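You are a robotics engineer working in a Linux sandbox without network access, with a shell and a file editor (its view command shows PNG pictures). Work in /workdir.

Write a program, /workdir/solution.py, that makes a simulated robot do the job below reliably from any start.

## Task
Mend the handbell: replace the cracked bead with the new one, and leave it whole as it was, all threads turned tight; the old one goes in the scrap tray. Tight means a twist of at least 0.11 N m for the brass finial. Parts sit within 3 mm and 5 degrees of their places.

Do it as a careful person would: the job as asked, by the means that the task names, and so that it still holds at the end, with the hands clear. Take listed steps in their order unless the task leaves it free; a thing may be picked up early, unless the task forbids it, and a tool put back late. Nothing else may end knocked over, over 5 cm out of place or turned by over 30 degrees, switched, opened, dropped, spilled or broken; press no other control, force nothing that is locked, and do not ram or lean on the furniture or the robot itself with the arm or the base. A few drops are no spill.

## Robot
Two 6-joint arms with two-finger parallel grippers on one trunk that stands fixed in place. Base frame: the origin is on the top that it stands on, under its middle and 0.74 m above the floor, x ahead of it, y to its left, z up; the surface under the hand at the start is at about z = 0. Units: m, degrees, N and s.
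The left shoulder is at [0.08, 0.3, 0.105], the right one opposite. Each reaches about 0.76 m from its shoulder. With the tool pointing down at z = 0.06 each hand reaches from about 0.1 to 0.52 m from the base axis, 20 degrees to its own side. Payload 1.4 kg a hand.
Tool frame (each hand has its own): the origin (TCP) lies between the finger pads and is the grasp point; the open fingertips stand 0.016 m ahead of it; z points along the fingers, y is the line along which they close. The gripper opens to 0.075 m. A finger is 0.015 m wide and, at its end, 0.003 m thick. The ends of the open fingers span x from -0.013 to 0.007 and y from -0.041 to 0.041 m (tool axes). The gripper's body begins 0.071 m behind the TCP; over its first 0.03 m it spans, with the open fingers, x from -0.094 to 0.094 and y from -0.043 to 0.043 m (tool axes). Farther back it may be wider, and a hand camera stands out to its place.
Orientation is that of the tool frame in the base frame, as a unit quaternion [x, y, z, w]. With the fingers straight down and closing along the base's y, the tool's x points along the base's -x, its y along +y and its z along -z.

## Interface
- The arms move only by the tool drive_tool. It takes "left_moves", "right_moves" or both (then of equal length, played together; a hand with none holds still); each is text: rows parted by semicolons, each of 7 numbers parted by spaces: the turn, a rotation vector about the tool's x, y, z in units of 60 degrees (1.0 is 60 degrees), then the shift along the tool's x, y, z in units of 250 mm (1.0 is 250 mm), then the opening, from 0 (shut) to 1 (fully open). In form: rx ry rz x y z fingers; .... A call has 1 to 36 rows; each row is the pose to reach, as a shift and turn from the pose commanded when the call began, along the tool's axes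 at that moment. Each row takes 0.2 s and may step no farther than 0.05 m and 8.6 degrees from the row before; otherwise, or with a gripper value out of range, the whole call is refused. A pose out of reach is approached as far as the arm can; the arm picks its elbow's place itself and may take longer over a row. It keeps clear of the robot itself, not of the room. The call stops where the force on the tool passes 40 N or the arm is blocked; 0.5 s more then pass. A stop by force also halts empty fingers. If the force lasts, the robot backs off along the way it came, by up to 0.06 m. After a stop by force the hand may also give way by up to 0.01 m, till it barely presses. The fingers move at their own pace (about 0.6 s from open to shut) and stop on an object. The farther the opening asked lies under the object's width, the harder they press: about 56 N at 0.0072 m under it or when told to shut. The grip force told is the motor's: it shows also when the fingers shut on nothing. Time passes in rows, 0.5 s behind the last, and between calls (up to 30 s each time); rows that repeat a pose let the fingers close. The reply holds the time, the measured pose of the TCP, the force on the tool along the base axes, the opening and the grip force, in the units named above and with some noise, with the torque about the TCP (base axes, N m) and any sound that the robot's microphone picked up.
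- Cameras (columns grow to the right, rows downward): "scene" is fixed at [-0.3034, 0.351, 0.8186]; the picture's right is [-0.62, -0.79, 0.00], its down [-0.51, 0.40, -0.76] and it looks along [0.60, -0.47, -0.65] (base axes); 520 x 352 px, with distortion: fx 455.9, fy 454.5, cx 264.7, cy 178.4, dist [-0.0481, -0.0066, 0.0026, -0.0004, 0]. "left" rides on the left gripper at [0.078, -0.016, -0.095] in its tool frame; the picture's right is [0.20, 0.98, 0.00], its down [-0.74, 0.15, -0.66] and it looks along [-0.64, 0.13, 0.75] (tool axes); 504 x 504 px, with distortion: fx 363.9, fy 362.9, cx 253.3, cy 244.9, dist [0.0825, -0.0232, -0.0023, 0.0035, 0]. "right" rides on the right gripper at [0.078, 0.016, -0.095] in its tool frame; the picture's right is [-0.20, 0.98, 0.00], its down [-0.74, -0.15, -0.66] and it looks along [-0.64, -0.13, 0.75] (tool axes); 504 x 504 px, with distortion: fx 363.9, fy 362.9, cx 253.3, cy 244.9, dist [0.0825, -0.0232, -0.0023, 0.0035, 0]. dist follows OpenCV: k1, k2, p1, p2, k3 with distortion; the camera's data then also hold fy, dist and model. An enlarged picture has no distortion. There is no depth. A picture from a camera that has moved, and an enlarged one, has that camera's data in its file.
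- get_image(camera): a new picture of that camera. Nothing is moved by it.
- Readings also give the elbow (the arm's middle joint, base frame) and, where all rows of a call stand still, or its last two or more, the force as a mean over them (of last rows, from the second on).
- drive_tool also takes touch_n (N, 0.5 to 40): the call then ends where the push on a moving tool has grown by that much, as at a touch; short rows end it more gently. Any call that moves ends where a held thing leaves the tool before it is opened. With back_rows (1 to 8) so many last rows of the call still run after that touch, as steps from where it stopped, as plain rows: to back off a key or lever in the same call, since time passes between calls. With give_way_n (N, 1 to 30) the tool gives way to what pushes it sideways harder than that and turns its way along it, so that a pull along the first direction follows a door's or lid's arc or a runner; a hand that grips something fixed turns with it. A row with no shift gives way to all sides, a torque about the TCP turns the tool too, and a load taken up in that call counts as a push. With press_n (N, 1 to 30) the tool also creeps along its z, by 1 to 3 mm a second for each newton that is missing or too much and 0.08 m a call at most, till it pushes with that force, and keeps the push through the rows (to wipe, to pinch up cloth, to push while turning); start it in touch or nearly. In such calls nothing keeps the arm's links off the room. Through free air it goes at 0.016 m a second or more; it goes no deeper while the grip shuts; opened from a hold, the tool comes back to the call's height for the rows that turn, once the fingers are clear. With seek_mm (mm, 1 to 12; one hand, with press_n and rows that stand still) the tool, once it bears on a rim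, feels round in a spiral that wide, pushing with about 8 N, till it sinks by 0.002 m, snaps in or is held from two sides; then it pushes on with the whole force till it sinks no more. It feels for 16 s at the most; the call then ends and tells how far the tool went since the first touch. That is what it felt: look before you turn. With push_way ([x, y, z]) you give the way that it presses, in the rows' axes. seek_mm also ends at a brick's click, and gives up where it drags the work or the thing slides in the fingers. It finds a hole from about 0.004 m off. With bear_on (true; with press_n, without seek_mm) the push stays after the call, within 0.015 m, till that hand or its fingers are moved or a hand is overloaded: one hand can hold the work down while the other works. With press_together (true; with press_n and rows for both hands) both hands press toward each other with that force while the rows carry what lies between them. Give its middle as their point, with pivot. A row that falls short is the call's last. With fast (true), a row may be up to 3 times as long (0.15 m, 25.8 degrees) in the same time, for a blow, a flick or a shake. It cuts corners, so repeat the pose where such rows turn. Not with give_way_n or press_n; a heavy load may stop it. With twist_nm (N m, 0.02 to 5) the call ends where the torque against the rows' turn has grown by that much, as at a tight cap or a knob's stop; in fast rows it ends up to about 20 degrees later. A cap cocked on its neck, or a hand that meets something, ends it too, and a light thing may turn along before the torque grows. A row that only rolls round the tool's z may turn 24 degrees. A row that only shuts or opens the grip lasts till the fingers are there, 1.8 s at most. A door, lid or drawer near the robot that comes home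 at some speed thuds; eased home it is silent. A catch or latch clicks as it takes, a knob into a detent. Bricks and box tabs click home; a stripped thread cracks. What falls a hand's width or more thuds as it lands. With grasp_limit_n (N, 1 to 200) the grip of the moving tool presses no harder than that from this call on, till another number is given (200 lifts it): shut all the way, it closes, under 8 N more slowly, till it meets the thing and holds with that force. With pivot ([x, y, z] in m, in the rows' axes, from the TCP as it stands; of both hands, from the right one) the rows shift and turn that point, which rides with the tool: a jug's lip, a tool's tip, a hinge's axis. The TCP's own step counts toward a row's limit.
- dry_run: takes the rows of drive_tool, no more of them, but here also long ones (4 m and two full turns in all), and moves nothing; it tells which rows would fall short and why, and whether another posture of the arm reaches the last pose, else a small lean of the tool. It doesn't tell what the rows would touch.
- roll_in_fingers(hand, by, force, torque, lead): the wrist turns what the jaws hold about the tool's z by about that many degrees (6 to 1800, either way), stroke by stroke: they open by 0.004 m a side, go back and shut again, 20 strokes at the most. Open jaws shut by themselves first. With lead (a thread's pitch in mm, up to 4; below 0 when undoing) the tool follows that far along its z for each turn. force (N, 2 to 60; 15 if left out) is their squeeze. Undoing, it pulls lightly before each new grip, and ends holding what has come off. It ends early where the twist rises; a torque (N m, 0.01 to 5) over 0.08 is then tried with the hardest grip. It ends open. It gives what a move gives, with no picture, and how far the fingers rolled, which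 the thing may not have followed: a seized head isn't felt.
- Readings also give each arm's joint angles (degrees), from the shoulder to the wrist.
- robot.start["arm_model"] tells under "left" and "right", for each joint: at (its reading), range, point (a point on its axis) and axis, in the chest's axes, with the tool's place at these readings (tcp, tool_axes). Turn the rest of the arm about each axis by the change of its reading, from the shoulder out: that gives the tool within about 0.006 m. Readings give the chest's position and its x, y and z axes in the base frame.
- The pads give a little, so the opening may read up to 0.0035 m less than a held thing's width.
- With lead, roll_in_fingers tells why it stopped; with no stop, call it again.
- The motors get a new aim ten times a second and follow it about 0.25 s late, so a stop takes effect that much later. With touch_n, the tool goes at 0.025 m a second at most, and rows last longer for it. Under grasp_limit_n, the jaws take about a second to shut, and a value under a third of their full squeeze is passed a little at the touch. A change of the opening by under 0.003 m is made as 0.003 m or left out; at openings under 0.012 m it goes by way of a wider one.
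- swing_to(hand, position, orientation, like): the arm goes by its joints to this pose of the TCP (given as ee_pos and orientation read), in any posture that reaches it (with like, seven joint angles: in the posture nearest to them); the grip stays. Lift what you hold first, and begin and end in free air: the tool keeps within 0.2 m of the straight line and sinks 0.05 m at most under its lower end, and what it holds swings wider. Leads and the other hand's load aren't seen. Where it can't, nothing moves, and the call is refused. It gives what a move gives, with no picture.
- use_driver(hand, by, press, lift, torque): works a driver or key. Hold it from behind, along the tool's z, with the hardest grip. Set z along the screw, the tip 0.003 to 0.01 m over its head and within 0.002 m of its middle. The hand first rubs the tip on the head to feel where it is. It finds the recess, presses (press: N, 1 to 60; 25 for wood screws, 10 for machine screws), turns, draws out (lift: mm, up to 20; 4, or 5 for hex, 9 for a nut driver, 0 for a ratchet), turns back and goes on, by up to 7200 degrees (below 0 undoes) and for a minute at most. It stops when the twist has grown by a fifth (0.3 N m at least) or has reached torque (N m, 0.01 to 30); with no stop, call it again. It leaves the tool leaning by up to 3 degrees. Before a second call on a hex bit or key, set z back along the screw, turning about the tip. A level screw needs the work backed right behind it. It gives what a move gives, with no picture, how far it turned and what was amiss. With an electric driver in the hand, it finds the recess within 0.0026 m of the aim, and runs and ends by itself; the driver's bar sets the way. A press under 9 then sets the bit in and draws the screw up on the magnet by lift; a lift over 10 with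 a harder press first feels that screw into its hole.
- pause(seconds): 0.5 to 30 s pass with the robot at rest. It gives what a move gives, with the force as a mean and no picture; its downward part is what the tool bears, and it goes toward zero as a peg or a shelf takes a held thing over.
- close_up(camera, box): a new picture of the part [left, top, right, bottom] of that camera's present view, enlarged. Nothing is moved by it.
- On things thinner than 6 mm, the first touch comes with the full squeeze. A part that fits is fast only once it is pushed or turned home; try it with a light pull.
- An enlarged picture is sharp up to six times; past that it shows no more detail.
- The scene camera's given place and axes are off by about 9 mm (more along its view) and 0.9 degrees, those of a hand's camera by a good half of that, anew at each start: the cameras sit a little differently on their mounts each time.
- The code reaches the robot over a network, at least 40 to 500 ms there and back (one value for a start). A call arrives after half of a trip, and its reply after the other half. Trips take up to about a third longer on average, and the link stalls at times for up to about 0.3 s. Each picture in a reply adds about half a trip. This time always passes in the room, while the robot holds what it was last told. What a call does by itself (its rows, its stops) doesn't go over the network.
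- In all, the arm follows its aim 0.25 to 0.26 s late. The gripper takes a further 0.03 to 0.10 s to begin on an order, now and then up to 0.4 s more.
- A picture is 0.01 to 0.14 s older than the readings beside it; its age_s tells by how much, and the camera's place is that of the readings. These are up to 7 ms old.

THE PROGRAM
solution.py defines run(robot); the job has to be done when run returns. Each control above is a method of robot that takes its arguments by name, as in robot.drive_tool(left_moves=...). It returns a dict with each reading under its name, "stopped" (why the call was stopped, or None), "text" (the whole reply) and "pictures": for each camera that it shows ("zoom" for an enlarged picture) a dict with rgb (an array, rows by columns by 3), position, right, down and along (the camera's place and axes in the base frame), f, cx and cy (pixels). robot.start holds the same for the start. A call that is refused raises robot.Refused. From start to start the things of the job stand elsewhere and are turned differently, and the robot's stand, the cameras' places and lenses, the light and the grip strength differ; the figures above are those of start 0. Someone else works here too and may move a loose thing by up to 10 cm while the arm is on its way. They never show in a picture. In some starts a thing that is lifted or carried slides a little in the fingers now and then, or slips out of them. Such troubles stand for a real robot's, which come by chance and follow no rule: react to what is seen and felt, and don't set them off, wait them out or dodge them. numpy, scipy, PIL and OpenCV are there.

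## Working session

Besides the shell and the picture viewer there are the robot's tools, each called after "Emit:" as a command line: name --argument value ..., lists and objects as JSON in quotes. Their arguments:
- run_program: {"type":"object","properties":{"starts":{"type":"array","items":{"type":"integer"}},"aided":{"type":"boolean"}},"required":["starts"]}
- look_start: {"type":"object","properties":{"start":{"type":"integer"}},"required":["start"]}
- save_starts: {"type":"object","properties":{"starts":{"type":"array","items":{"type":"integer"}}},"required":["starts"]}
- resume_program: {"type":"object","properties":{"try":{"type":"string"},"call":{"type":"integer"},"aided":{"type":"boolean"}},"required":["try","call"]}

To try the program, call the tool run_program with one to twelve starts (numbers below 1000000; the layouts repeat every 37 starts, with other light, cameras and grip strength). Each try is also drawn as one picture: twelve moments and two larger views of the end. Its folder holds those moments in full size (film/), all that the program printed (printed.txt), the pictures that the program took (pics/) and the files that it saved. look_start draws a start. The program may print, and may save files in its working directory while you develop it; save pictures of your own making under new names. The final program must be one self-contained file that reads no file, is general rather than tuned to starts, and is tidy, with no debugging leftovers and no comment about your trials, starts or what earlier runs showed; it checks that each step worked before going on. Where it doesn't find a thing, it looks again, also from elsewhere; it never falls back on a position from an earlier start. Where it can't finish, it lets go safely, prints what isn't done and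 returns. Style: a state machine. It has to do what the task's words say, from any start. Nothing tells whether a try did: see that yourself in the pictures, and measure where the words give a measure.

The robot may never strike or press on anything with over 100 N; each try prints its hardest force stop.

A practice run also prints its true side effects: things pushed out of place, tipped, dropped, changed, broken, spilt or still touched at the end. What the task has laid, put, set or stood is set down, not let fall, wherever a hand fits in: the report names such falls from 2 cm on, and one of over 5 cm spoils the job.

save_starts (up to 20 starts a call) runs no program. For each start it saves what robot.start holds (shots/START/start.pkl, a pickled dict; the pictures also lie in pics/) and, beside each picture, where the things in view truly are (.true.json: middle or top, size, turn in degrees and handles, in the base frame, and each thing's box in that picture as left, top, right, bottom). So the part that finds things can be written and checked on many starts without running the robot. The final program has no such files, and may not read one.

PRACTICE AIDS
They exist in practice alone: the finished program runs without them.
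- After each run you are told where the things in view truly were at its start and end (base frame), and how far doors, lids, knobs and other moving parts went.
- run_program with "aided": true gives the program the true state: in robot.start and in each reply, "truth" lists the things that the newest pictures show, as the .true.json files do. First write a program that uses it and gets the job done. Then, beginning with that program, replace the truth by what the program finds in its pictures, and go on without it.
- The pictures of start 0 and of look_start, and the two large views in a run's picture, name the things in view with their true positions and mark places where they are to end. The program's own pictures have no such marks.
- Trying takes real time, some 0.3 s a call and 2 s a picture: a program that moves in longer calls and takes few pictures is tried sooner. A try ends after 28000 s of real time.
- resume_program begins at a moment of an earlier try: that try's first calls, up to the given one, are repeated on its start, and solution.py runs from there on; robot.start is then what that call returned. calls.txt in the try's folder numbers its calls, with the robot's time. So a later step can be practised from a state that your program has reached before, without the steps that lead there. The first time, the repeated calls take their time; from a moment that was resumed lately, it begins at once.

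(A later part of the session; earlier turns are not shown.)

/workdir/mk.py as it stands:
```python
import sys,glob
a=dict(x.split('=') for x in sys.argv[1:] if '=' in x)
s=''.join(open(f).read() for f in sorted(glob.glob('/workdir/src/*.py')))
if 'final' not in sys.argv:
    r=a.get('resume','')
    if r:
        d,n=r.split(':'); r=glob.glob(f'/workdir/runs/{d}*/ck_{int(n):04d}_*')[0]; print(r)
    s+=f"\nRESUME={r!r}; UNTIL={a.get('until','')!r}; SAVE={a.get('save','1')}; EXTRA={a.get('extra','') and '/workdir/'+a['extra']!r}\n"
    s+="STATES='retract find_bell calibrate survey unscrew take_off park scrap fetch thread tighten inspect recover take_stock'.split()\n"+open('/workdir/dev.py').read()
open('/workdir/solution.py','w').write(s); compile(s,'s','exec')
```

```bash
cd /workdir && sed -n 421,830p src/e_job.py; cat lg.sh
```

```text
        view = arm.look(box(foot, 0.018, self.seat(2) - lift, self.seat(-1) + lift))
        sighting = fit(view, self.bell_shapes()[4:6], foot, UP, prior(MM, 0.01), DEG, 9 * MM, finger_mask(view, arm))
        if sighting and sighting.share > 0.5 and (sighting.foot + self.seat(3) * (sighting.axis - UP))[2] < foot[2]:
            return True
        arm.go(p, R, step=0.004, free=False)
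        return False

    def free_spots(self):
        """Places on the table where the hand has room to stand a part and to take it again, the best first."""
        arm, spots = self.arm, []
        columns = np.array(self.columns())
        for radius in np.arange(0.165, 0.41, 0.015):
            for azimuth in np.arange(-1.5, 1.5, 0.015 / radius):
                spot = arm.base + radius * heading(azimuth)
                gap = (np.linalg.norm(columns[:, :2] - spot[:2], axis=1) - columns[:, 2]).min()
                if 0.11 < spot[0] < LEAFLET_FOOT - 0.045 and -0.43 < spot[1] < 0.38 and gap > 0.024 and norm(spot - self.bell) > 0.085:
                    crowding = max(0.042 - gap, 0) + (max(0.08 - norm(spot - self.new.place), 0) if self.new.place is not None else 0)
                    spots.append((norm(spot - self.bell) + 10 * crowding + 2 * max(0.24 - radius, radius - 0.34, 0), spot))
        for _, spot in sorted(spots, key=lambda item: item[0]):
            plain = [self.finial.grasp(spot + height * UP, facing(arm, spot)) for height in (HOVER, -0.012)]
            if clearance(plain, hull(0.045), columns, 0).min() > ROOM_ENOUGH and arm.can_follow(plain):
                yield spot

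    def setting_down(self):
        """A free spot and the attitude in which to put the held part there: upright, or so that it rights itself.

        If the grip does not allow that, it is laid on its side, to be gripped anew.
        """
        arm, spheres, columns, yaws = self.arm, hull(0.04), self.columns(), [0, -40, 40, -80, 80]
        spots = self.free_spots()
        nearest = list(islice(spots, 6))
        plans = [(nearest, (0, -8, 8, -15, 15), yaws), (nearest, (90, -90), yaws[::-1]), (chain(nearest, spots), (None,), yaws)]
        for spot, tilt, yaw in ((spot, *rest) for some, *turns in plans for spot in some for rest in product(*turns)):
            R = facing(arm, spot, yaw * DEG)
            if tilt is not None:
                R = self.carrying(spot, facing(arm, spot, yaw * DEG, upright_pitch(self.grip[1])))[1] @ turn([0, tilt * DEG, 0])
            poses = [self.setting(spot + height * UP, R) for height in (HOVER, 0)]
            if off_table(poses[-1], spheres) and clearance(poses, spheres, columns, 0).min() > ROOM_ENOUGH and arm.can_follow(poses):
                return spot, R
        raise Trouble(f"there is no room for the {self.held.name}")

    def grasps(self, part):
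        """Attitudes in which the hand can take a part off the table, the best first. They square up to a lying part."""
        arm, options = self.arm, []
        columns, spheres = self.columns(part), hull(part.width + PLAY)
        out, axis = flat(part.place) - arm.base, UP if part is self.cracked else part.axis
        askew = (bearing(axis) - bearing(out)) % (15 * DEG) * part.lying
        for lean, yaw, pitch in product((0, -15, 15, -30), np.arange(-105, 91, 15) * DEG + askew,
                                        range(-35, 51, 5) if part.lying else range(0, 51, 10)):
            R = turn(lean * DEG * np.cross(unit(out), UP)) @ facing(arm, part.place, yaw, pitch * DEG)
            poses, held = [part.grasp(part.place + height * UP, R) for height in (HOVER, 0)], part.axis_in_hand(R, axis)
            gap = clearance(poses, spheres, columns, part.place[0]).min() if off_table(poses[-1], spheres) else 0
            if gap > MM:
                options.append((abs(yaw) / (90 * DEG) + abs(lean) / 5 + abs(upright_pitch(held) - part.pitch) / (8 * DEG)
                                + 30 * max(abs(held[1]) - 0.1, 0) + max(ROOM_ENOUGH - gap, 0) / (2 * MM), poses))
        options = (poses for _, poses in sorted(options, key=lambda option: option[0]) if arm.reaches(poses))
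        return (poses[0][1] for poses in islice(options, 60) if arm.can_follow(poses))

    def threading_attitude(self):
        """The attitude in which the held part can go down the rod, or None if it must be gripped anew."""
        def suits(R):
            return self.arm.can_follow([self.carrying(self.bell + height * UP, R) for height in (OVER_ROD, self.seat())])

        if self.held is self.finial and self.grip[1] @ attitude(0, TURNING_PITCH)[2] < np.cos(13 * DEG):
            return None
        return self.attitude_for(self.bell, suits) if 3 * DEG < upright_pitch(self.grip[1]) < 42 * DEG else None

    # States

    def retract(self):
        """Lifts both hands above all things and out of the fixed camera's view."""
        for arm in self.arms[::-1]:
            self.arm = arm
            arm.go(flat(arm.pose[0]) + (TRAVEL_HEIGHT + 0.01) * UP, facing(arm, arm.pose[0]))
            self.rest()

    def find_bell(self):
        for view in self.surveys():
            for lead in candidates(view, self.bell_shapes(), [0.27, 0.0], 0.45)[:2]:
                nearer = min(self.arms, key=lambda arm: norm(lead - arm.base) + 0.03 * arm.side)
                if nearer is not self.arm and not self.surveyed:
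                    self.rest()
                    self.arm = nearer
                self.stand_off(lead)
                if self.held is None:
                    self.arm.note_fingertips(self.arm.look())
                    self.arm.learn()
                sighting = self.search_bell(lead, 0.1, ANYHOW)
                if sighting:
                    self.arm.note_standing(sighting, moved=True)
                    self.bell = self.arm.learn()
                    return None if self.surveyed else self.calibrate
        raise Trouble("the bell is nowhere to be seen")

    def calibrate(self):
        """Looks at the bell from several sides, to learn where the hand and its camera truly are."""
        arm = self.arm
        for yaw, pitch, back, height in CALIBRATION_VIEWS:
            R = facing(arm, self.bell, yaw * DEG, pitch * DEG)
            poses = [(self.bell + MM * (height * UP + share * back * unit(flat(R[:, 0]))), R) for share in (1, 0.7, 0.4)]
            pose = next((pose for pose in poses if self.has_room([pose], self.bell)), None)
            if pose is None:
                continue
            self.travel(*pose)
            sighting = self.sight_bell(ANYHOW, 8 * MM) or self.search_bell(self.bell, 0.12, ANYHOW)
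            if sighting:
                arm.note_standing(sighting, moved=norm(flat(sighting.foot - self.bell)) > 0.025)
                arm.note_fingertips(arm.look(box(arm.pose[0] + 0.012 * R[:, 2], 0.035, 0, 0)))
                self.bell = arm.learn()
        if len(arm.sightings) < 4:
            self.bell = None
            raise Trouble("the bell cannot be seen well")

    def survey(self):
        """Sets the fixed camera right by the bell, and finds the tray and the new bead."""
        self.rest()
        for lead in candidates(self.scene(), self.bell_shapes(), self.bell, 0.06)[:1]:
            self.overview.pos = self.overview.pos - (lead - flat(self.bell))
        self.search_tray()
        self.find_part(self.new)
        self.surveyed = True

    def unscrew(self):
        """Turns the finial until it comes off. The last strokes end where the hand can lift it."""
        low, high = self.stroke_range()
        self.finial.last_seen, self.tight = self.bell, False
        undone, tried = self.rise / THREAD_PITCH, THREAD_TURNS - 0.25
        for _ in range(MOST_STROKES):
            end = high if undone + (high - low) / (2 * np.pi) < tried else min(high, 30 * DEG)
            self.grip_finial(low)
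            self.screw(end - low)
            undone += (end - low) / (2 * np.pi)
            if undone > tried and self.comes_off():
                self.stack.pop()
                self.rise = 0.0
                self.arm.go(*self.carrying(self.bell + OVER_ROD * UP, facing(self.arm, self.bell, end / 2)))
                return None
        raise Trouble("the finial does not come off")

    def take_off(self):
        """Lifts the top bead off the rod. For the lowest, the hand leans further, to keep off the rod's tip."""
        arm, part = self.arm, self.stack[-1]
        feet = self.bell + OVER_ROD * UP, self.top_foot()
        R = self.attitude_for(self.bell, lambda R: arm.can_follow([part.grasp(foot, R) for foot in feet]),
                              (30, 34, 27) if len(self.stack) == 1 else (20, 15, 25))
        if R is None:
            raise Trouble(f"the {part.name} is out of reach")
        self.travel(*part.grasp(feet[0], R), part.width + PLAY + 0.004)
        arm.go(*part.grasp(self.locate_top(), R))
        self.close_on(part, self.locate_top, R)
        self.stack.pop()
        part.last_seen = self.bell
        arm.rise(OVER_ROD - self.seat(), step=0.012)

    def park(self):
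        """Puts the held part on a free spot of the table."""
        arm, part = self.arm, self.held
        spot, R = self.setting_down()
        self.travel(*self.setting(spot + HOVER * UP, R))
        before = self.grip[1]
        self.see_held()
        if before @ self.grip[1] < np.cos(8 * DEG):
            raise Trouble(f"the {part.name} has turned in the fingers")
        view = arm.look(box(spot, 0.04, 0, 0.02))
        for other in self.on_table():
            for lead in candidates(view, [other.shape()], spot, 0.028, self.known_things(view, None) | self.held_mask(view)):
                sighting = fit(view, [other.shape()], lead, UP, *ON_TABLE, 4 * MM, finger_mask(view, arm))
                if sighting and sighting.share > 0.6:
                    other.settle(sighting)
                    raise Trouble(f"the {other.name} is in the way")
        arm.go(*self.setting(spot + 0.004 * UP, R), step=0.015)
        arm.go(*self.setting(spot - 0.7 * MM * UP, R), step=0.002, free=False)
        foot, axis = self.held_pose()
        part.place = part.last_seen = flat(foot + part.height / 2 * axis)
        self.let_go(HOVER)
        if axis[2] > np.cos(5 * DEG):
            self.learn_level(part)
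        self.see_part(part)

    def learn_level(self, part):
        """A part that has just been stood at a known spot shows how high the hand truly is there."""
        view = self.arm.look(box(part.place, 0.022, 0, part.height))
        sighting = fit(view, [part.shape()], part.place, UP, prior(0.5 * MM, 4 * MM), 3 * DEG, 4 * MM, finger_mask(view, self.arm))
        if sighting and sighting.score > 0.75 and abs(sighting.foot[2]) < 5 * MM:
            self.arm.note_standing(sighting, moved=True)
            self.arm.learn()

    def scrap(self):
        """Lays the cracked bead in the tray."""
        arm, part = self.arm, self.cracked

        def poses(R):
            return [self.setting(self.tray + height * UP, R) for height in (0.045, 0.004)]

        self.see_tray()
        self.see_held()
        R = self.attitude_for(self.tray, lambda R: self.has_room(poses(R), self.tray, part), (30, 40, 20, 50, 10, 0))
        if R is None:
            raise Trouble("the tray is out of reach")
        self.travel(*poses(R)[0])
        view = arm.look()
        floor = view.pixel(self.tray + 0.004 * UP + 0.02 * np.array([heading(k * np.pi / 4) for k in range(8)]))
        if sample(view.colour("red"), floor).mean() < 0.7:
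            raise Trouble("the tray is not where it was")
        arm.go(*poses(R)[1], step=0.008, free=False)
        part.last_seen = self.tray
        self.let_go(0.05)
        self.scrapped = self.see_tray()

    def fetch(self):
        """Takes the part that is needed next off the table."""
        arm, part = self.arm, self.wanted[len(self.stack)] if self.scrapped else self.cracked
        if part is self.cracked and self.see_tray():
            part.place, self.scrapped = None, True
            return None
        if part.place is None:
            self.find_part(part)
        place, axis = part.place, part.axis
        for R in self.grasps(part):
            with suppress(Trouble):
                self.travel(*part.grasp(place + HOVER * UP, R), part.width + PLAY)
                break
        else:
            part.false_leads.append(place)
            part.place, part.axis = None, UP
            raise Trouble(f"the {part.name} is out of reach")
        self.see_part(part)
        if norm(part.place - place) > 0.008 or abs(part.axis @ axis) < np.cos(15 * DEG):
            raise Trouble(f"the {part.name} is not as it was")

        def locate():
            self.see_part(part, JUST_SEEN)
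            return part.place

        arm.follow([part.grasp(part.place + height * UP, R) for height in np.linspace(HOVER, 0, 5)], free=False)
        self.close_on(part, locate, R)
        arm.rise(HOVER, step=0.012)
        self.see_held()

    def thread(self):
        """Sets the held part on the rod's tip. If it misses, the way that the tip has tilted it tells where to aim next."""
        arm, part, R = self.arm, self.held, self.threading_attitude()
        if R is None or self.regrip:
            return self.park
        self.travel(*self.carrying(self.bell + OVER_ROD * UP, R))
        self.see_held()
        if self.held_pose()[1][2] < np.cos(8 * DEG):
            raise Trouble(f"the {part.name} has turned in the fingers")
        self.see_bell()
        part.last_seen, outward = self.bell, -unit(flat(R[:, 0]))
        tip = self.bell + TIP * UP + part.aim_off * outward
        arm.settle(*self.carrying(tip + 0.004 * UP, R), 0.7 * MM, step=0.006)
        short = arm.go(*self.carrying(tip - (0.003 if part is self.finial else 0.006) * UP, R), step=0.003, free=False)[2]
        self.see_held()
        if short < 2 * MM and self.held_pose()[1][2] > np.cos(12 * DEG):
            if self.start_thread() if part is self.finial else self.lead_down():
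                return None
        arm.go(flat(arm.pose[0]) + self.carrying(tip + 0.012 * UP, R)[0][2] * UP, arm.pose[1], step=0.008, free=False)
        self.see_held()
        part.misses, tilt = part.misses + 1, self.held_pose()[1] @ outward
        searching = (0, 2.2, -2.2, 4.4, -4.4)[part.misses % 5] * MM
        part.aim_off = part.aim_off - 2.2 * MM * np.sign(tilt) if abs(tilt) > np.sin(8 * DEG) else searching
        self.regrip = part.misses % 3 == 0
        raise Trouble(f"the {part.name} does not go on the rod")

    def lead_down(self):
        """Leads the held bead down to its seat and leaves it there, if it is seen to be on the rod."""
        arm, part = self.arm, self.held
        p, R = self.carrying(flat(self.held_pose()[0]) + (self.seat() + MM) * UP, arm.pose[1])
        short = max((FINGER_ROOM - (p - self.bell - TIP * UP) @ R[:, 2]) / R[2, 2], 0)
        arm.go(p + short * UP, R, step=0.008, free=False)
        bell = self.sight_bell((prior(3 * MM, 2 * MM), 3 * DEG), 6 * MM)
        if bell is None or norm(np.cross(self.held_pose()[0] - bell.foot, bell.axis)) > 6 * MM:
            return False
        self.stack.append(part)
        self.let_go(OVER_ROD - self.seat(-1) - short)
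        if not self.sight_on_rod(part, arm.look(box(self.top_foot(), 0.018, -0.005, 0.03)), -1):
            self.lost = part
            raise Trouble(f"the {part.name} is not seen on the rod")
        return True

    def start_thread(self):
        """Gives the finial its first turn, if it takes that easily."""
        arm, (p, R), centre = self.arm, self.arm.pose, self.held_pose()[0]
        angle = next((angle for angle in np.radians([-100, -70, -40]) if arm.can_follow(
            [(centre + turn(k * UP) @ (p - centre), turn(k * UP) @ R) for k in (angle / 2, angle * 1.05)])), -20 * DEG)
        self.rise = THREAD_TURNS * THREAD_PITCH
        if self.screw(angle, feel=True):
            self.screw(turn_vector(R @ arm.pose[1].T)[2] + 20 * DEG)
            return False
        self.stack.append(self.finial)
        return True

    def tighten(self):
        """Screws the finial down until the twist is well over what is asked."""
        low, high = self.stroke_range()
        for _ in range(MOST_STROKES):
            self.grip_finial(high)
            if self.screw(low - high, feel=self.rise < 0.85 * THREAD_PITCH):
                self.tight = True
                self.let_go(0.035)
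                return None
        raise Trouble("the finial does not get tight")

    def inspect(self):
        """Looks whether every bead is in its place, the finial is home and the cracked bead lies in the tray."""
        sightings = (self.sight_on_rod(self.finial, view, -1) for view in self.rod_views(TIP - 0.01, TIP + 0.02))
        sighting = next(filter(None, sightings), None)
        if sighting is None:
            self.lost = self.finial
            raise Trouble("the finial is not seen on the rod")
        self.rise = max(sighting.foot[2] - self.bell[2] - self.seat(-1), 0)
        if self.rise > 1.2 * MM:
            return self.unscrew
        self.done = self.scrapped = self.see_tray()

    def recover(self):
        """Gets the hand free after a step that failed."""
        arm = self.arm
        if self.held and (self.held in self.stack or not self.holding()):
            self.lost, self.held = self.held, None
            self.lost.last_seen = flat(arm.pose[0])
        if self.held is None and arm.opening < 0.03:
            arm.fingers(0.042)
        by_rod = self.bell is not None and norm(flat(arm.pose[0] - self.bell)) < 0.045
        lift = (OVER_ROD + 0.025 if by_rod else HOVER + 0.02) - arm.pose[0][2]
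        if lift > 0.004:
            arm.follow(self.way_up(lift))

    def take_stock(self):
        """Sees whether a part that has left the fingers is on the rod, or else where on the table."""
        part = self.lost
        if part in self.stack:
            self.stack.remove(part)
        views = self.rod_views(self.seat(), self.seat() + part.height)
        on_rod = norm(part.last_seen - self.bell) < 0.085 and any(self.sight_on_rod(part, view, None) for view in views)
        self.lost = part.place = None
        if on_rod:
            self.stack.append(part)
            return
        if part is self.finial:
            self.rise, self.tight = 0.0, False
        if part is not self.cracked:
            self.find_part(part)

    def choose(self):
        """The state that comes next, by how things stand."""
        if self.done:
            return None
        if self.bell is None:
            return self.find_bell
        if not self.surveyed:
            return self.survey if len(self.arm.sightings) > 3 else self.calibrate
        if self.lost:
            return self.take_stock
        if self.held is self.cracked:
            return self.scrap
        if self.held and self.held not in self.stack:
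            return self.thread if self.scrapped and self.held is self.wanted[len(self.stack)] else self.park
        if self.cracked in self.stack:
            return self.unscrew if self.stack[-1] is self.finial else self.take_off
        if self.stack != self.wanted or not self.scrapped:
            return self.fetch
        return self.inspect if self.tight else self.tighten

    def wind_up(self):
        """Puts down what is still held, takes the hand clear and tells what is not done."""
        for step in [self.rest] if self.done else [self.recover, self.park] * 2 + [self.recover, self.rest]:
            if self.held or step != self.park:
                with suppress(Trouble, self.robot.Refused):
                    step()
        undone = [f"the {part.name} is not on the rod" for part in self.wanted if part not in self.stack]
        undone += ["the finial is not tight"] * (not self.tight) + ["the cracked bead is not in the tray"] * (not self.scrapped)
        print("The bell is mended." if self.done else "Not done: " + ("; ".join(undone) or "the last check") + ".")

    def run(self, state):
        for _ in range(MOST_STEPS):
            if state is None:
                break
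            progress = len(self.stack), self.scrapped, self.surveyed
            try:
                state = state() or self.choose()
            except (Trouble, self.robot.Refused) as trouble:
                self.troubles, self.in_a_row = self.troubles + 1, self.in_a_row + 1
                if self.troubles > MOST_TROUBLES or self.in_a_row > MOST_IN_A_ROW:
                    print(f"Giving up: {trouble}.")
                    break
                state = self.recover
            if progress != (len(self.stack), self.scrapped, self.surveyed):
                self.in_a_row = 0
        self.wind_up()


def run(robot):
    job = Job(robot)
    job.run(job.retract)
#!/bin/bash
# lg.sh run from to [pattern to drop]
awk -v a=$2 -v b=$3 'match($0,/#[0-9]+/){n=substr($0,RSTART+1,RLENGTH-1)+0} n>=a&&n<=b' /workdir/runs/$1/log.txt | sed -E "s/ +\{\"[a-z]+ joints allow.*//; s/, \"[a-z]+ joints allow.*//; s/ +/ /g" | grep -vE "${4:-ZZZ}" | cut -c1-${W:-170}
```

```bash
cd /workdir && cp -r src src_041 && python mk.py
```

```text
(no output)
```

Emit:
run_program --starts '[31,27,0,32,28,1]' --aided true

```text
start 31: the program ran to its end; ended at 831 s after 628 calls; force stops 0; side effects: none; picture: runs/042_start31/film.png
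truly, at the start (base frame, m): brass bell middle [0.271, 0.189, 0.077], turned -87.0 degrees; new bead middle [0.243, -0.025, 0.012], turned -81.0 degrees; green barrel bead middle [0.271, 0.189, 0.108], turned -87.0 degrees; orange faceted bead middle [0.271, 0.189, 0.128], turned -87.0 degrees; brass finial middle [0.271, 0.189, 0.158], turned -87.0 degrees; cracked bead middle [0.271, 0.189, 0.074], turned -87.0 degrees; scrap top [0.135, 0.036, 0.004], turned 154.0 degrees; pink bead stock jar middle [0.53, -0.41, 0.054], turned -81.0 degrees; white stone middle [0.205, 0.445, 0.007], turned -90.0 degrees; leaflet middle [0.476, -0.047, 0.133], turned -96.0 degrees; red stone middle [0.205, 0.505, 0.009], turned -90.0 degrees; red stone middle [0.14, 0.445, 0.009], turned -90.0 degrees; white stone middle [0.14, 0.505, 0.007], turned -90.0 degrees; scrap tray middle [0.135, 0.036, 0.012], turned 154.0 degrees; leaflet middle [0.494, 0.69, 0.133], turned -90.0 degrees
truly, at the end (base frame, m): brass bell middle [0.272, 0.189, 0.077], turned -91.0 degrees; new bead middle [0.272, 0.189, 0.074], turned -52.0 degrees; green barrel bead middle [0.272, 0.189, 0.108], turned -85.0 degrees; orange faceted bead middle [0.272, 0.189, 0.128], turned -81.0 degrees; silver fluted bead middle [0.272, 0.189, 0.141], turned -81.0 degrees; brass finial middle [0.272, 0.189, 0.158], turned -77.0 degrees; cracked bead middle [0.14, 0.028, 0.016], turned -134.0 degrees; scrap top [0.135, 0.036, 0.004], turned 154.0 degrees; teal stone middle [0.27, 0.445, 0.009], turned -90.0 degrees; blue stone middle [0.27, 0.505, 0.008], turned -90.0 degrees; white stone middle [0.205, 0.445, 0.007], turned -90.0 degrees; pink bead stock jar middle [0.53, -0.41, 0.054], turned -81.0 degrees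; leaflet middle [0.494, 0.69, 0.133], turned -90.0 degrees; gilt collar middle [0.233, 0.69, 0.019], turned -90.0 degrees; leaflet middle [0.476, -0.047, 0.133], turned -96.0 degrees
tight 0.06 [0.12, 0.13, 0.17, 0.19, 0.21, 0.25, 0.26, 0.29] grip 54.8
rise 0.02 troubles 0
The bell is mended.
calls 628 t 831 cpu 31 last inspect

start 27: the program ran to its end; ended at 766 s after 587 calls; force stops 0; side effects: none; picture: runs/042_start27/film.png
truly, at the start (base frame, m): brass bell middle [0.103, -0.133, 0.077], turned -97.0 degrees; new bead middle [0.131, -0.212, 0.012], turned -127.0 degrees; silver fluted bead middle [0.103, -0.133, 0.091], turned -97.0 degrees; green barrel bead middle [0.103, -0.133, 0.108], turned -97.0 degrees; orange faceted bead middle [0.103, -0.133, 0.128], turned -97.0 degrees; silver fluted bead middle [0.103, -0.133, 0.141], turned -97.0 degrees; brass finial middle [0.103, -0.133, 0.158], turned -97.0 degrees; cracked bead middle [0.103, -0.133, 0.074], turned -97.0 degrees; scrap top [0.29, 0.06, 0.004], turned -90.0 degrees; teal stone middle [0.32, 0.295, 0.009], turned -90.0 degrees; blue stone middle [0.32, 0.355, 0.008], turned -90.0 degrees; leaflet middle [0.453, -0.193, 0.133], turned -89.0 degrees; white stone middle [0.255, 0.295, 0.007], turned -90.0 degrees; red stone middle [0.255, 0.355, 0.009], turned -90.0 degrees; red stone middle [0.19, 0.295, 0.009], turned -90.0 degrees; white stone middle [0.19, 0.355, 0.007], turned -90.0 degrees
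truly, at the end (base frame, m): brass bell middle [0.11, -0.13, 0.077], turned -98.0 degrees; silver fluted bead middle [0.274, -0.109, 0.005], turned -133.0 degrees; green barrel bead middle [0.211, -0.004, 0.013], turned -110.0 degrees; silver fluted bead middle [0.246, -0.06, 0.005], turned -118.0 degrees; brass finial middle [0.213, -0.112, 0.012], turned -97.0 degrees; cracked bead middle [0.296, 0.062, 0.016], turned -89.0 degrees; scrap top [0.29, 0.06, 0.004], turned -90.0 degrees; gilt collar middle [0.283, 0.54, 0.019], turned -90.0 degrees; blue stone middle [0.32, 0.355, 0.008], turned -90.0 degrees; red stone middle [0.255, 0.355, 0.009], turned -90.0 degrees; white stone middle [0.19, 0.355, 0.007], turned -90.0 degrees; teal stone middle [0.32, 0.295, 0.009], turned -90.0 degrees; white stone middle [0.255, 0.295, 0.007], turned -90.0 degrees; leaflet middle [0.544, 0.54, 0.133], turned -90.0 degrees; red stone middle [0.19, 0.295, 0.009], turned -90.0 degrees; leaflet middle [0.453, -0.193, 0.133], turned -89.0 degrees
#242 take_off: the right arm was stopped (stopped in row 4 (right hand): the held thing left the tool; th
#365 fetch: the new bead is not where it was
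#387 fetch: the new bead is nowhere to be seen
#409 fetch: the new bead is nowhere to be seen
#431 fetch: the new bead is nowhere to be seen
#453 fetch: the new bead is nowhere to be seen
#475 fetch: the new bead is nowhere to be seen
#497 fetch: the new bead is nowhere to be seen
#519 fetch: the new bead is nowhere to be seen
#541 fetch: the new bead is nowhere to be seen
#563 fetch: the new bead is nowhere to be seen
#585 fetch: the new bead is nowhere to be seen
Giving up: the new bead is nowhere to be seen.
Not done: the new bead is not on the rod; the lower silver bead is not on the rod; the green bead is not on the rod; the orange bead is not on the rod; the upper silver bead is not on the rod; the finial is not on the rod; the finial is not tight.
calls 587 t 765 cpu 57 last recover

start 0: the program ran to its end; ended at 1057 s after 603 calls; force stops 0; side effects: none; picture: runs/042_start0/film.png
truly, at the start (base frame, m): brass bell middle [0.236, -0.077, 0.077], turned -141.0 degrees; new bead middle [0.241, -0.168, 0.012], turned -82.0 degrees; silver fluted bead middle [0.236, -0.077, 0.091], turned -141.0 degrees; green barrel bead middle [0.236, -0.077, 0.108], turned -141.0 degrees; orange faceted bead middle [0.236, -0.077, 0.128], turned -141.0 degrees; silver fluted bead middle [0.236, -0.077, 0.141], turned -141.0 degrees; brass finial middle [0.236, -0.077, 0.158], turned -141.0 degrees; cracked bead middle [0.236, -0.077, 0.074], turned -141.0 degrees; scrap top [0.39, 0.11, 0.004], turned -90.0 degrees; teal stone middle [0.42, 0.345, 0.009], turned -90.0 degrees; leaflet middle [0.511, -0.223, 0.133], turned -81.0 degrees; white stone middle [0.355, 0.345, 0.007], turned -90.0 degrees; blue stone middle [0.42, 0.405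, 0.008], turned -90.0 degrees; red stone middle [0.355, 0.405, 0.009], turned -90.0 degrees; red stone middle [0.29, 0.345, 0.009], turned -90.0 degrees; white stone middle [0.29, 0.405, 0.007], turned -90.0 degrees
truly, at the end (base frame, m): brass bell middle [0.236, -0.078, 0.077], turned -145.0 degrees; new bead middle [0.236, -0.078, 0.074], turned -69.0 degrees; silver fluted bead middle [0.236, -0.078, 0.091], turned -141.0 degrees; green barrel bead middle [0.236, -0.078, 0.108], turned -146.0 degrees; orange faceted bead middle [0.236, -0.078, 0.128], turned -147.0 degrees; silver fluted bead middle [0.236, -0.078, 0.141], turned -146.0 degrees; brass finial middle [0.236, -0.078, 0.158], turned -116.0 degrees; cracked bead middle [0.404, 0.114, 0.018], turned -134.0 degrees; scrap top [0.39, 0.11, 0.004], turned -90.0 degrees; white stone middle [0.29, 0.405, 0.007], turned -90.0 degrees; red stone middle [0.355, 0.405, 0.009], turned -90.0 degrees; red stone middle [0.29, 0.345, 0.009], turned -90.0 degrees; white stone middle [0.355, 0.345, 0.007], turned -90.0 degrees; blue stone middle [0.42, 0.405, 0.008], turned -90.0 degrees; gilt collar middle [0.383, 0.59, 0.019], turned -90.0 degrees; teal stone middle [0.42, 0.345, 0.009], turned -90.0 degrees
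tight 0.08 [0.23, 0.31, 0.26, 0.32, 0.34] grip 55.7
rise 0.00 troubles 0
The bell is mended.
calls 603 t 1057 cpu 27 last inspect

start 32: the program ran to its end; ended at 956 s after 606 calls; force stops 0; side effects: none; picture: runs/042_start32/film.png
truly, at the start (base frame, m): brass bell middle [0.277, 0.064, 0.077], turned -82.0 degrees; new bead middle [0.268, -0.087, 0.012], turned -77.0 degrees; green barrel bead middle [0.277, 0.064, 0.108], turned -82.0 degrees; orange faceted bead middle [0.277, 0.064, 0.128], turned -82.0 degrees; brass finial middle [0.277, 0.064, 0.158], turned -82.0 degrees; cracked bead middle [0.277, 0.064, 0.074], turned -82.0 degrees; scrap top [0.24, 0.21, 0.004], turned -90.0 degrees; pink bead stock jar middle [0.53, -0.41, 0.054], turned -81.0 degrees; scrap tray middle [0.24, 0.21, 0.012], turned -90.0 degrees; teal stone middle [0.27, 0.445, 0.009], turned -90.0 degrees; white stone middle [0.205, 0.445, 0.007], turned -90.0 degrees; blue stone middle [0.27, 0.505, 0.008], turned -90.0 degrees; leaflet middle [0.459, 0.009, 0.133], turned -89.0 degrees; red stone middle [0.205, 0.505, 0.009], turned -90.0 degrees; red stone middle [0.14, 0.445, 0.009], turned -90.0 degrees; white stone middle [0.14, 0.505, 0.007], turned -90.0 degrees
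truly, at the end (base frame, m): brass bell middle [0.28, 0.069, 0.077], turned -83.0 degrees; green barrel bead middle [0.28, 0.069, 0.108], turned -86.0 degrees; orange faceted bead middle [0.28, 0.069, 0.128], turned -94.0 degrees; silver fluted bead middle [0.279, 0.069, 0.141], turned -86.0 degrees; brass finial middle [0.28, 0.069, 0.158], turned -72.0 degrees; cracked bead middle [0.246, 0.213, 0.016], turned -85.0 degrees; scrap top [0.243, 0.214, 0.004], turned -89.0 degrees; teal stone middle [0.27, 0.445, 0.009], turned -90.0 degrees; blue stone middle [0.27, 0.505, 0.008], turned -90.0 degrees; white stone middle [0.205, 0.445, 0.007], turned -90.0 degrees; red stone middle [0.205, 0.505, 0.009], turned -90.0 degrees; red stone middle [0.14, 0.445, 0.009], turned -90.0 degrees; pink bead stock jar middle [0.53, -0.41, 0.054], turned -81.0 degrees; white stone middle [0.14, 0.505, 0.007], turned -90.0 degrees; scrap tray middle [0.243, 0.214, 0.012], turned -89.0 degrees; leaflet middle [0.494, 0.69, 0.133], turned -90.0 degrees
#394 thread: the green bead does not go on the rod
tight 0.09 [0.11, 0.12, 0.16, 0.2, 0.22, 0.23, 0.28, 0.32] grip 52.0
rise 0.09 troubles 1
The bell is mended.
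calls 606 t 956 cpu 29 last inspect

start 28: the program ran to its end; ended at 894 s after 628 calls; force stops 0; side effects: none; picture: runs/042_start28/film.png
truly, at the start (base frame, m): brass bell middle [0.192, -0.023, 0.077], turned -64.0 degrees; new bead middle [0.304, -0.221, 0.012], turned -92.0 degrees; green barrel bead middle [0.192, -0.023, 0.108], turned -64.0 degrees; orange faceted bead middle [0.192, -0.023, 0.128], turned -64.0 degrees; silver fluted bead middle [0.192, -0.023, 0.141], turned -64.0 degrees; brass finial middle [0.192, -0.023, 0.158], turned -64.0 degrees; cracked bead middle [0.192, -0.023, 0.074], turned -64.0 degrees; scrap top [0.39, 0.11, 0.004], turned -90.0 degrees; teal stone middle [0.42, 0.345, 0.009], turned -90.0 degrees; white stone middle [0.355, 0.345, 0.007], turned -90.0 degrees; blue stone middle [0.42, 0.405, 0.008], turned -90.0 degrees; red stone middle [0.355, 0.405, 0.009], turned -90.0 degrees; red stone middle [0.29, 0.345, 0.009], turned -90.0 degrees; white stone middle [0.29, 0.405, 0.007], turned -90.0 degrees; scrap tray middle [0.39, 0.11, 0.012], turned -90.0 degrees; leaflet middle [0.602, -0.121, 0.133], turned -76.0 degrees
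truly, at the end (base frame, m): brass bell middle [0.191, -0.023, 0.077], turned -63.0 degrees; new bead middle [0.191, -0.022, 0.074], turned -46.0 degrees; silver fluted bead middle [0.191, -0.023, 0.091], turned -62.0 degrees; green barrel bead middle [0.191, -0.023, 0.109], turned -63.0 degrees; orange faceted bead middle [0.191, -0.023, 0.129], turned -62.0 degrees; silver fluted bead middle [0.191, -0.023, 0.141], turned -62.0 degrees; brass finial middle [0.055, -0.172, 0.013], turned 84.0 degrees; white stone middle [0.29, 0.405, 0.007], turned -90.0 degrees; red stone middle [0.355, 0.405, 0.009], turned -90.0 degrees; red stone middle [0.29, 0.345, 0.009], turned -90.0 degrees; white stone middle [0.355, 0.345, 0.007], turned -90.0 degrees; blue stone middle [0.42, 0.405, 0.008], turned -90.0 degrees; gilt collar middle [0.383, 0.59, 0.019], turned -90.0 degrees; teal stone middle [0.42, 0.345, 0.009], turned -90.0 degrees; leaflet middle [0.644, 0.59, 0.133], turned -90.0 degrees; scrap tray middle [0.39, 0.11, 0.012], turned -90.0 degrees
#505 tighten: the fingers missed the finial
#517 tighten: the fingers missed the finial
#528 tighten: the fingers missed the finial
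#541 tighten: the fingers missed the finial
#552 tighten: the fingers missed the finial
#564 tighten: the fingers missed the finial
#575 tighten: the fingers missed the finial
#586 tighten: the fingers missed the finial
#599 tighten: the fingers missed the finial
#613 tighten: the fingers missed the finial
#625 tighten: the fingers missed the finial
Giving up: the fingers missed the finial.
Not done: the finial is not tight.
calls 628 t 894 cpu 28 last recover

start 1: the program ran to its end; ended at 1014 s after 580 calls; force stops 0; side effects: none; picture: runs/042_start1/film.png
truly, at the start (base frame, m): brass bell middle [0.26, -0.14, 0.077], turned -117.0 degrees; new bead middle [0.211, -0.167, 0.012], turned -90.0 degrees; silver fluted bead middle [0.26, -0.14, 0.091], turned -117.0 degrees; green barrel bead middle [0.26, -0.14, 0.108], turned -117.0 degrees; orange faceted bead middle [0.26, -0.14, 0.128], turned -117.0 degrees; brass finial middle [0.26, -0.14, 0.158], turned -117.0 degrees; cracked bead middle [0.26, -0.14, 0.074], turned -117.0 degrees; scrap top [0.36, 0.048, 0.004], turned 126.0 degrees; teal stone middle [0.37, 0.445, 0.009], turned -90.0 degrees; pink bead stock jar middle [0.63, -0.41, 0.054], turned -81.0 degrees; scrap tray middle [0.36, 0.048, 0.012], turned 126.0 degrees; leaflet middle [0.548, -0.033, 0.133], turned -90.0 degrees; leaflet middle [0.594, 0.69, 0.133], turned -90.0 degrees
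truly, at the end (base frame, m): brass bell middle [0.257, -0.142, 0.077], turned -116.0 degrees; new bead middle [0.258, -0.142, 0.074], turned -67.0 degrees; green barrel bead middle [0.257, -0.142, 0.108], turned -121.0 degrees; orange faceted bead middle [0.257, -0.142, 0.128], turned -119.0 degrees; silver fluted bead middle [0.257, -0.142, 0.141], turned -116.0 degrees; brass finial middle [0.257, -0.142, 0.158], turned -83.0 degrees; cracked bead middle [0.355, 0.044, 0.016], turned -104.0 degrees; scrap top [0.36, 0.048, 0.004], turned 126.0 degrees; teal stone middle [0.37, 0.445, 0.009], turned -90.0 degrees; pink bead stock jar middle [0.63, -0.41, 0.054], turned -81.0 degrees; leaflet middle [0.594, 0.69, 0.133], turned -90.0 degrees
tight 0.08 [0.12, 0.15, 0.16, 0.17, 0.24, 0.25, 0.29, 0.32] grip 52.8
rise 0.10 troubles 0
The bell is mended.
calls 580 t 1014 cpu 22 last inspect
```

```bash
cd /workdir && W=190 ./lg.sh 042_start28 470 520
```

```text
 #470 drive r 9 p[200.1 -42.2 186. ] w33.7 F[-1. -4.5 -3.8] Tz0.05 
 #471 fit silverx1 d[-0.1 0.1 0.2] axis[-0. -0.] n124 share 0.93 0.92
== #471 fetch t=681 held=None stack=5
 #474 drive r 16 p[138.2 -1.1 54.4] w38.5 F[-1.8 -6.1 -0.8] Tz-0.03 
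 #475 fit goldx1 d[ 0.5 -2.3 -0. ] axis[0. 0.] n146 share 1.00 1.00
 part finial [144.5 17.1 -0. ] err[18.5 6.1 -0. ] tilt 0 yaw -42.0
 #476 drive r 6 p[140.2 -2.9 20.4] w38.5 F[-0.3 0.2 2.2] Tz-0.02 
 #477 fit goldx1 d[0.1 1.6 0.2] axis[0. 0.] n147 share 0.99 0.99
 part finial [144.6 18.7 0.2] err[18.6 7.7 0.2] tilt 0 yaw -42.0
 #478 drive r 2 p[140. -0. 20.4] w38.5 F[-1.3 -5.1 -0.3] Tz-0.04 
 #479 fit goldx1 d[-0.9 -0.2 -0. ] axis[0. 0.] n144 share 0.97 0.97
 part finial [143.6 18.5 -0. ] err[17.6 7.5 -0. ] tilt 0 yaw -42.0
 #480 drive r 2 p[139.6 -1.1 19.9] w38.5 F[1.5 3. 1.2] Tz-0.05 
 #481 fit goldx1 d[0. 0.5 0.1] axis[0. 0.] n145 share 0.99 0.99
 part finial [143.7 19. 0.1] err[17.7 8. 0.1] tilt 0 yaw -42.0
 #482 drive r 3 {'grasp_limit_n': 200} p[138.9 -1.1 19.8] w22.9 F[ 0. 1.2 -0.5] Tz-0.07 
 #483 drive r 4 p[140. -0.8 54.9] w22.9 F[ 0.1 -0.7 -4.3] Tz-0.04 
 #484 fit goldx1 d[ 0. -0.2 -0. ] axis[0.1 0.5] n80 share 0.96 0.96
 held finial [ 2.8 -0.1 19.5] pitch 11 roll 0 err[17.8 7.7 0.1] tilt 0 yaw -42.0
== #484 thread t=696 held=finial stack=5
 #487 drive r 16 p[204.9 -36.8 189.8] w22.9 F[-3.5 -5. -4.7] Tz0.03 
 #488 fit goldx1 d[-0.1 -0.1 0.1] axis[0.2 0.1] n81 share 0.98 0.98
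 held finial [ 2.9 -0.1 19.4] pitch 11 roll 0 err[21. 3.4 -1.5] tilt 1 yaw -56.0
 #489 fit silverx7 d[ 0.7 -0.7 -0.2] axis[ 0.2 -0.1] n185 share 0.97 0.97
 bell [213.4 -20.7 -0.2] err[19.4 1.3 -0.2] tilt 0 yaw -63.0 finial z 0.184 yaw -56.0
 #490 drive r 4 p[204.9 -37.1 177. ] w22.9 F[2.7 5.9 4. ] Tz-0.08 
 #491 drive r 2 p[204.9 -37.6 177.2] w22.9 F[2.6 5.8 3.4] Tz-0.07 
 #492 drive r 4 p[203.4 -38.6 171.1] w22.9 F[2.9 5.6 4.8] Tz-0.09 
 #493 fit goldx1 d[-0.1 -0.1 0. ] axis[ 0.4 -0. ] n76 share 0.93 0.93
 held finial [ 3. -0. 19.3] pitch 12 roll -0 err[20.4 4.7 -2. ] tilt 2 yaw -56.0
 #495 drive r 5 {'press_n': 14} p[203.6 -39.3 169.8] w22.9 F[-2.5 -4.4 7.9] Tz0.06 
 #496 drive r 3 {'press_n': 14} p[202.7 -39.2 169.6] w22.9 F[-2. -4.3 12.4] Tz0.06 
 #497 drive r 3 {'press_n': 14} p[202.4 -39.1 169.6] w22.9 F[-1.3 -1.8 15.2] Tz0.04 
 #498 drive r 2 {'press_n': 14} p[201.2 -38.8 169.2] w22.9 F[-0.8 -2.9 15.5] Tz0.12 
 twists -39 0.09 [0.06, 0.06, 0.04, 0.12] grip 52.6
== #498 tighten t=714 held=finial stack=6
 #501 drive r 20 p[204.8 -38.3 167.4] w44.0 F[-1.3 -2.9 -3. ] Tz-0.07 ['heard: thud'] {'heard': 'thud'}
 #502 fit goldx8 d[-1. 2.3 0. ] axis[0.2 0.1] n208 share 0.75 0.75
 bell [212.4 -18.4 0. ] err[18.4 3.6 0. ] tilt 0 yaw -63.0 finial z 0.013 yaw 84.0
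 #503 drive r 2 p[205.5 -35.6 168.5] w44.0 F[-1.7 -5.4 -4.7] Tz-0.07 
 #504 drive r 3 {'grasp_limit_n': 200} p[205.4 -35.4 168.4] w3.3 F[-2.9 -4.6 0.3] Tz-0.03 
 #505 drive r 3 p[204.4 -35. 168.4] w38.5 F[-2.1 -5.4 -3.5] Tz0.01 
!! trouble the fingers missed the finial
== #505 recover t=725 held=None stack=6
 #506 drive r 12 p[204. -34.7 189.2] w38.5 F[1.9 2.4 2.3] Tz0.11 
== #506 tighten t=728 held=None stack=6
 #510 drive r 3 p[203.1 -37.3 205.8] w44.4 F[-1.1 -4.1 -4.6] Tz0.05 
 #511 fit goldx8 d[ 2.9 -1.5 -0. ] axis[-0. -0.] n113 share 0.54 0.54
 bell [215.3 -19.9 -0. ] err[21.3 2.1 -0. ] tilt 0 yaw -63.0 finial z 0.013 yaw 84.0
 #512 drive r 3 p[207. -38.1 170.4] w44.4 F[-0.7 0.2 1. ] Tz0.07 
 #513 drive r 13 p[207. -37.1 169.6] w44.4 F[1.7 4.3 2.9] Tz-0.05 
 #514 fit goldx8 d[-2.3 1.9 -0.1] axis[-0.1 -0.1] n201 share 0.72 0.72
 bell [212.9 -18.1 -0.1] err[18.9 3.9 -0.1] tilt 0 yaw -63.0 finial z 0.013 yaw 84.0
 #515 drive r 2 p[204.9 -36.5 168.9] w44.4 F[1.2 0.7 2.7] Tz0.07 
 #516 drive r 3 {'grasp_limit_n': 200} p[205. -36.3 168.9] w3.3 F[-2. -5.9 -0.2] Tz0.03 
 #517 drive r 3 p[205.1 -35.7 169.2] w38.5 F[-2.9 -5.5 -2.9] Tz0.09 
!! trouble the fingers missed the finial
== #517 recover t=741 held=None stack=6
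 #518 drive r 10 p[205. -35.1 189.4] w38.5 F[2.5 3.9 3. ] Tz0.09 
== #518 tighten t=744 held=None stack=6
```

```bash
cd /workdir && W=170 ./lg.sh 042_start27 352 392; ls runs/042_start27/pics | tail -n +1 | awk -F_ '$1>=355 && $1<=392' | tr '\n' ' '
```

```text
 #353 drive r 11 p[287.8 59.6 78.4] w41.0 F[-0.2 0.4 -4.3] Tz-0.02 
 #356 drive r 5 p[255.4 15.4 97.4] w41.0 F[ 2. 1.7 -2.8] Tz0.12 
 tray True [295.5 57.6 0. ] [290. 60. 4.]
== #357 fetch t=509 held=None stack=0
 #358 dry ["row 1, 2 (row 1: the arm would meet the robot's body; short by 0.069 m and 2.0 degrees; no clear posture reach"]
 #359 dry ["row 1, 2 (row 1: the arm would meet the robot's body; short by 0.028 m and 3.0 degrees; no clear posture reach"]
 #360 dry ["row 1, 2 (row 1: the arm would meet the robot's body; short by 0.08 m and 2.0 degrees; no clear posture reache"]
 #363 drive r 19 p[ 134.4 -202.9 57. ] w41.0 F[1.9 0.6 2.1] Tz0.03 
 #364 fit purplex1 None
 #364 anyhow d[-4.8 0.2 1.7] tilt 50 az -1 share 0.26 0.26
!! trouble the new bead is not where it was
== #365 recover t=515 held=None stack=0
== #365 fetch t=515 held=None stack=0
 #367 drive r 16 p[ 319.9 -440.2 216.8] w41.0 F[-3.2 3. -4.8] Tz0.08 
 #370 drive r 10 p[ 220.8 -263.5 216.1] w41.0 F[ 2. -0.2 2.7] Tz0.06 
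 #373 drive r 10 p[ 330.7 -125.8 214.8] w41.0 F[-5.4 -2.3 -5.2] Tz-0.09 
 #374 fit purplex1 d[0.2 4.4 0. ] axis[0. 0.] n24 share 0.18 0.17
 #374 anyhow d[-1.6 -0.6 2. ] tilt 41 az -46 share 0.32 0.50
 #377 drive r 9 p[ 167.8 -179.8 215.8] w41.0 F[2.5 0.4 3.8] Tz0.04 
 #381 drive r 8 p[ 78.3 -135.4 216.4] w41.0 F[0.3 0.8 0.7] Tz0.06 
 #385 drive r 20 p[ 216. -363.2 217.1] w41.0 F[-0.4 -0.2 -1.3] Tz0.05 
!! trouble the new bead is nowhere to be seen
== #387 recover t=542 held=None stack=0
== #387 fetch t=542 held=None stack=0
 #389 drive r 8 p[ 317.6 -439.9 217. ] w41.0 F[-4.8 2. -4.2] Tz0.07 
 #392 drive r 10 p[ 218.6 -259.5 214.4] w41.0 F[ 2.3 -0.7 2.3] Tz0.03 
362_zoom.json 362_zoom.png 363_zoom.json 363_zoom.png 368_zoom.json 368_zoom.png 369_zoom.json 369_zoom.png 374_zoom.json 374_zoom.png 376_zoom.json 376_zoom.png 378_zoom.json 378_zoom.png 385_right.json 385_right.png 386_zoom.json 386_zoom.png 390_right.json 390_right.png 
```

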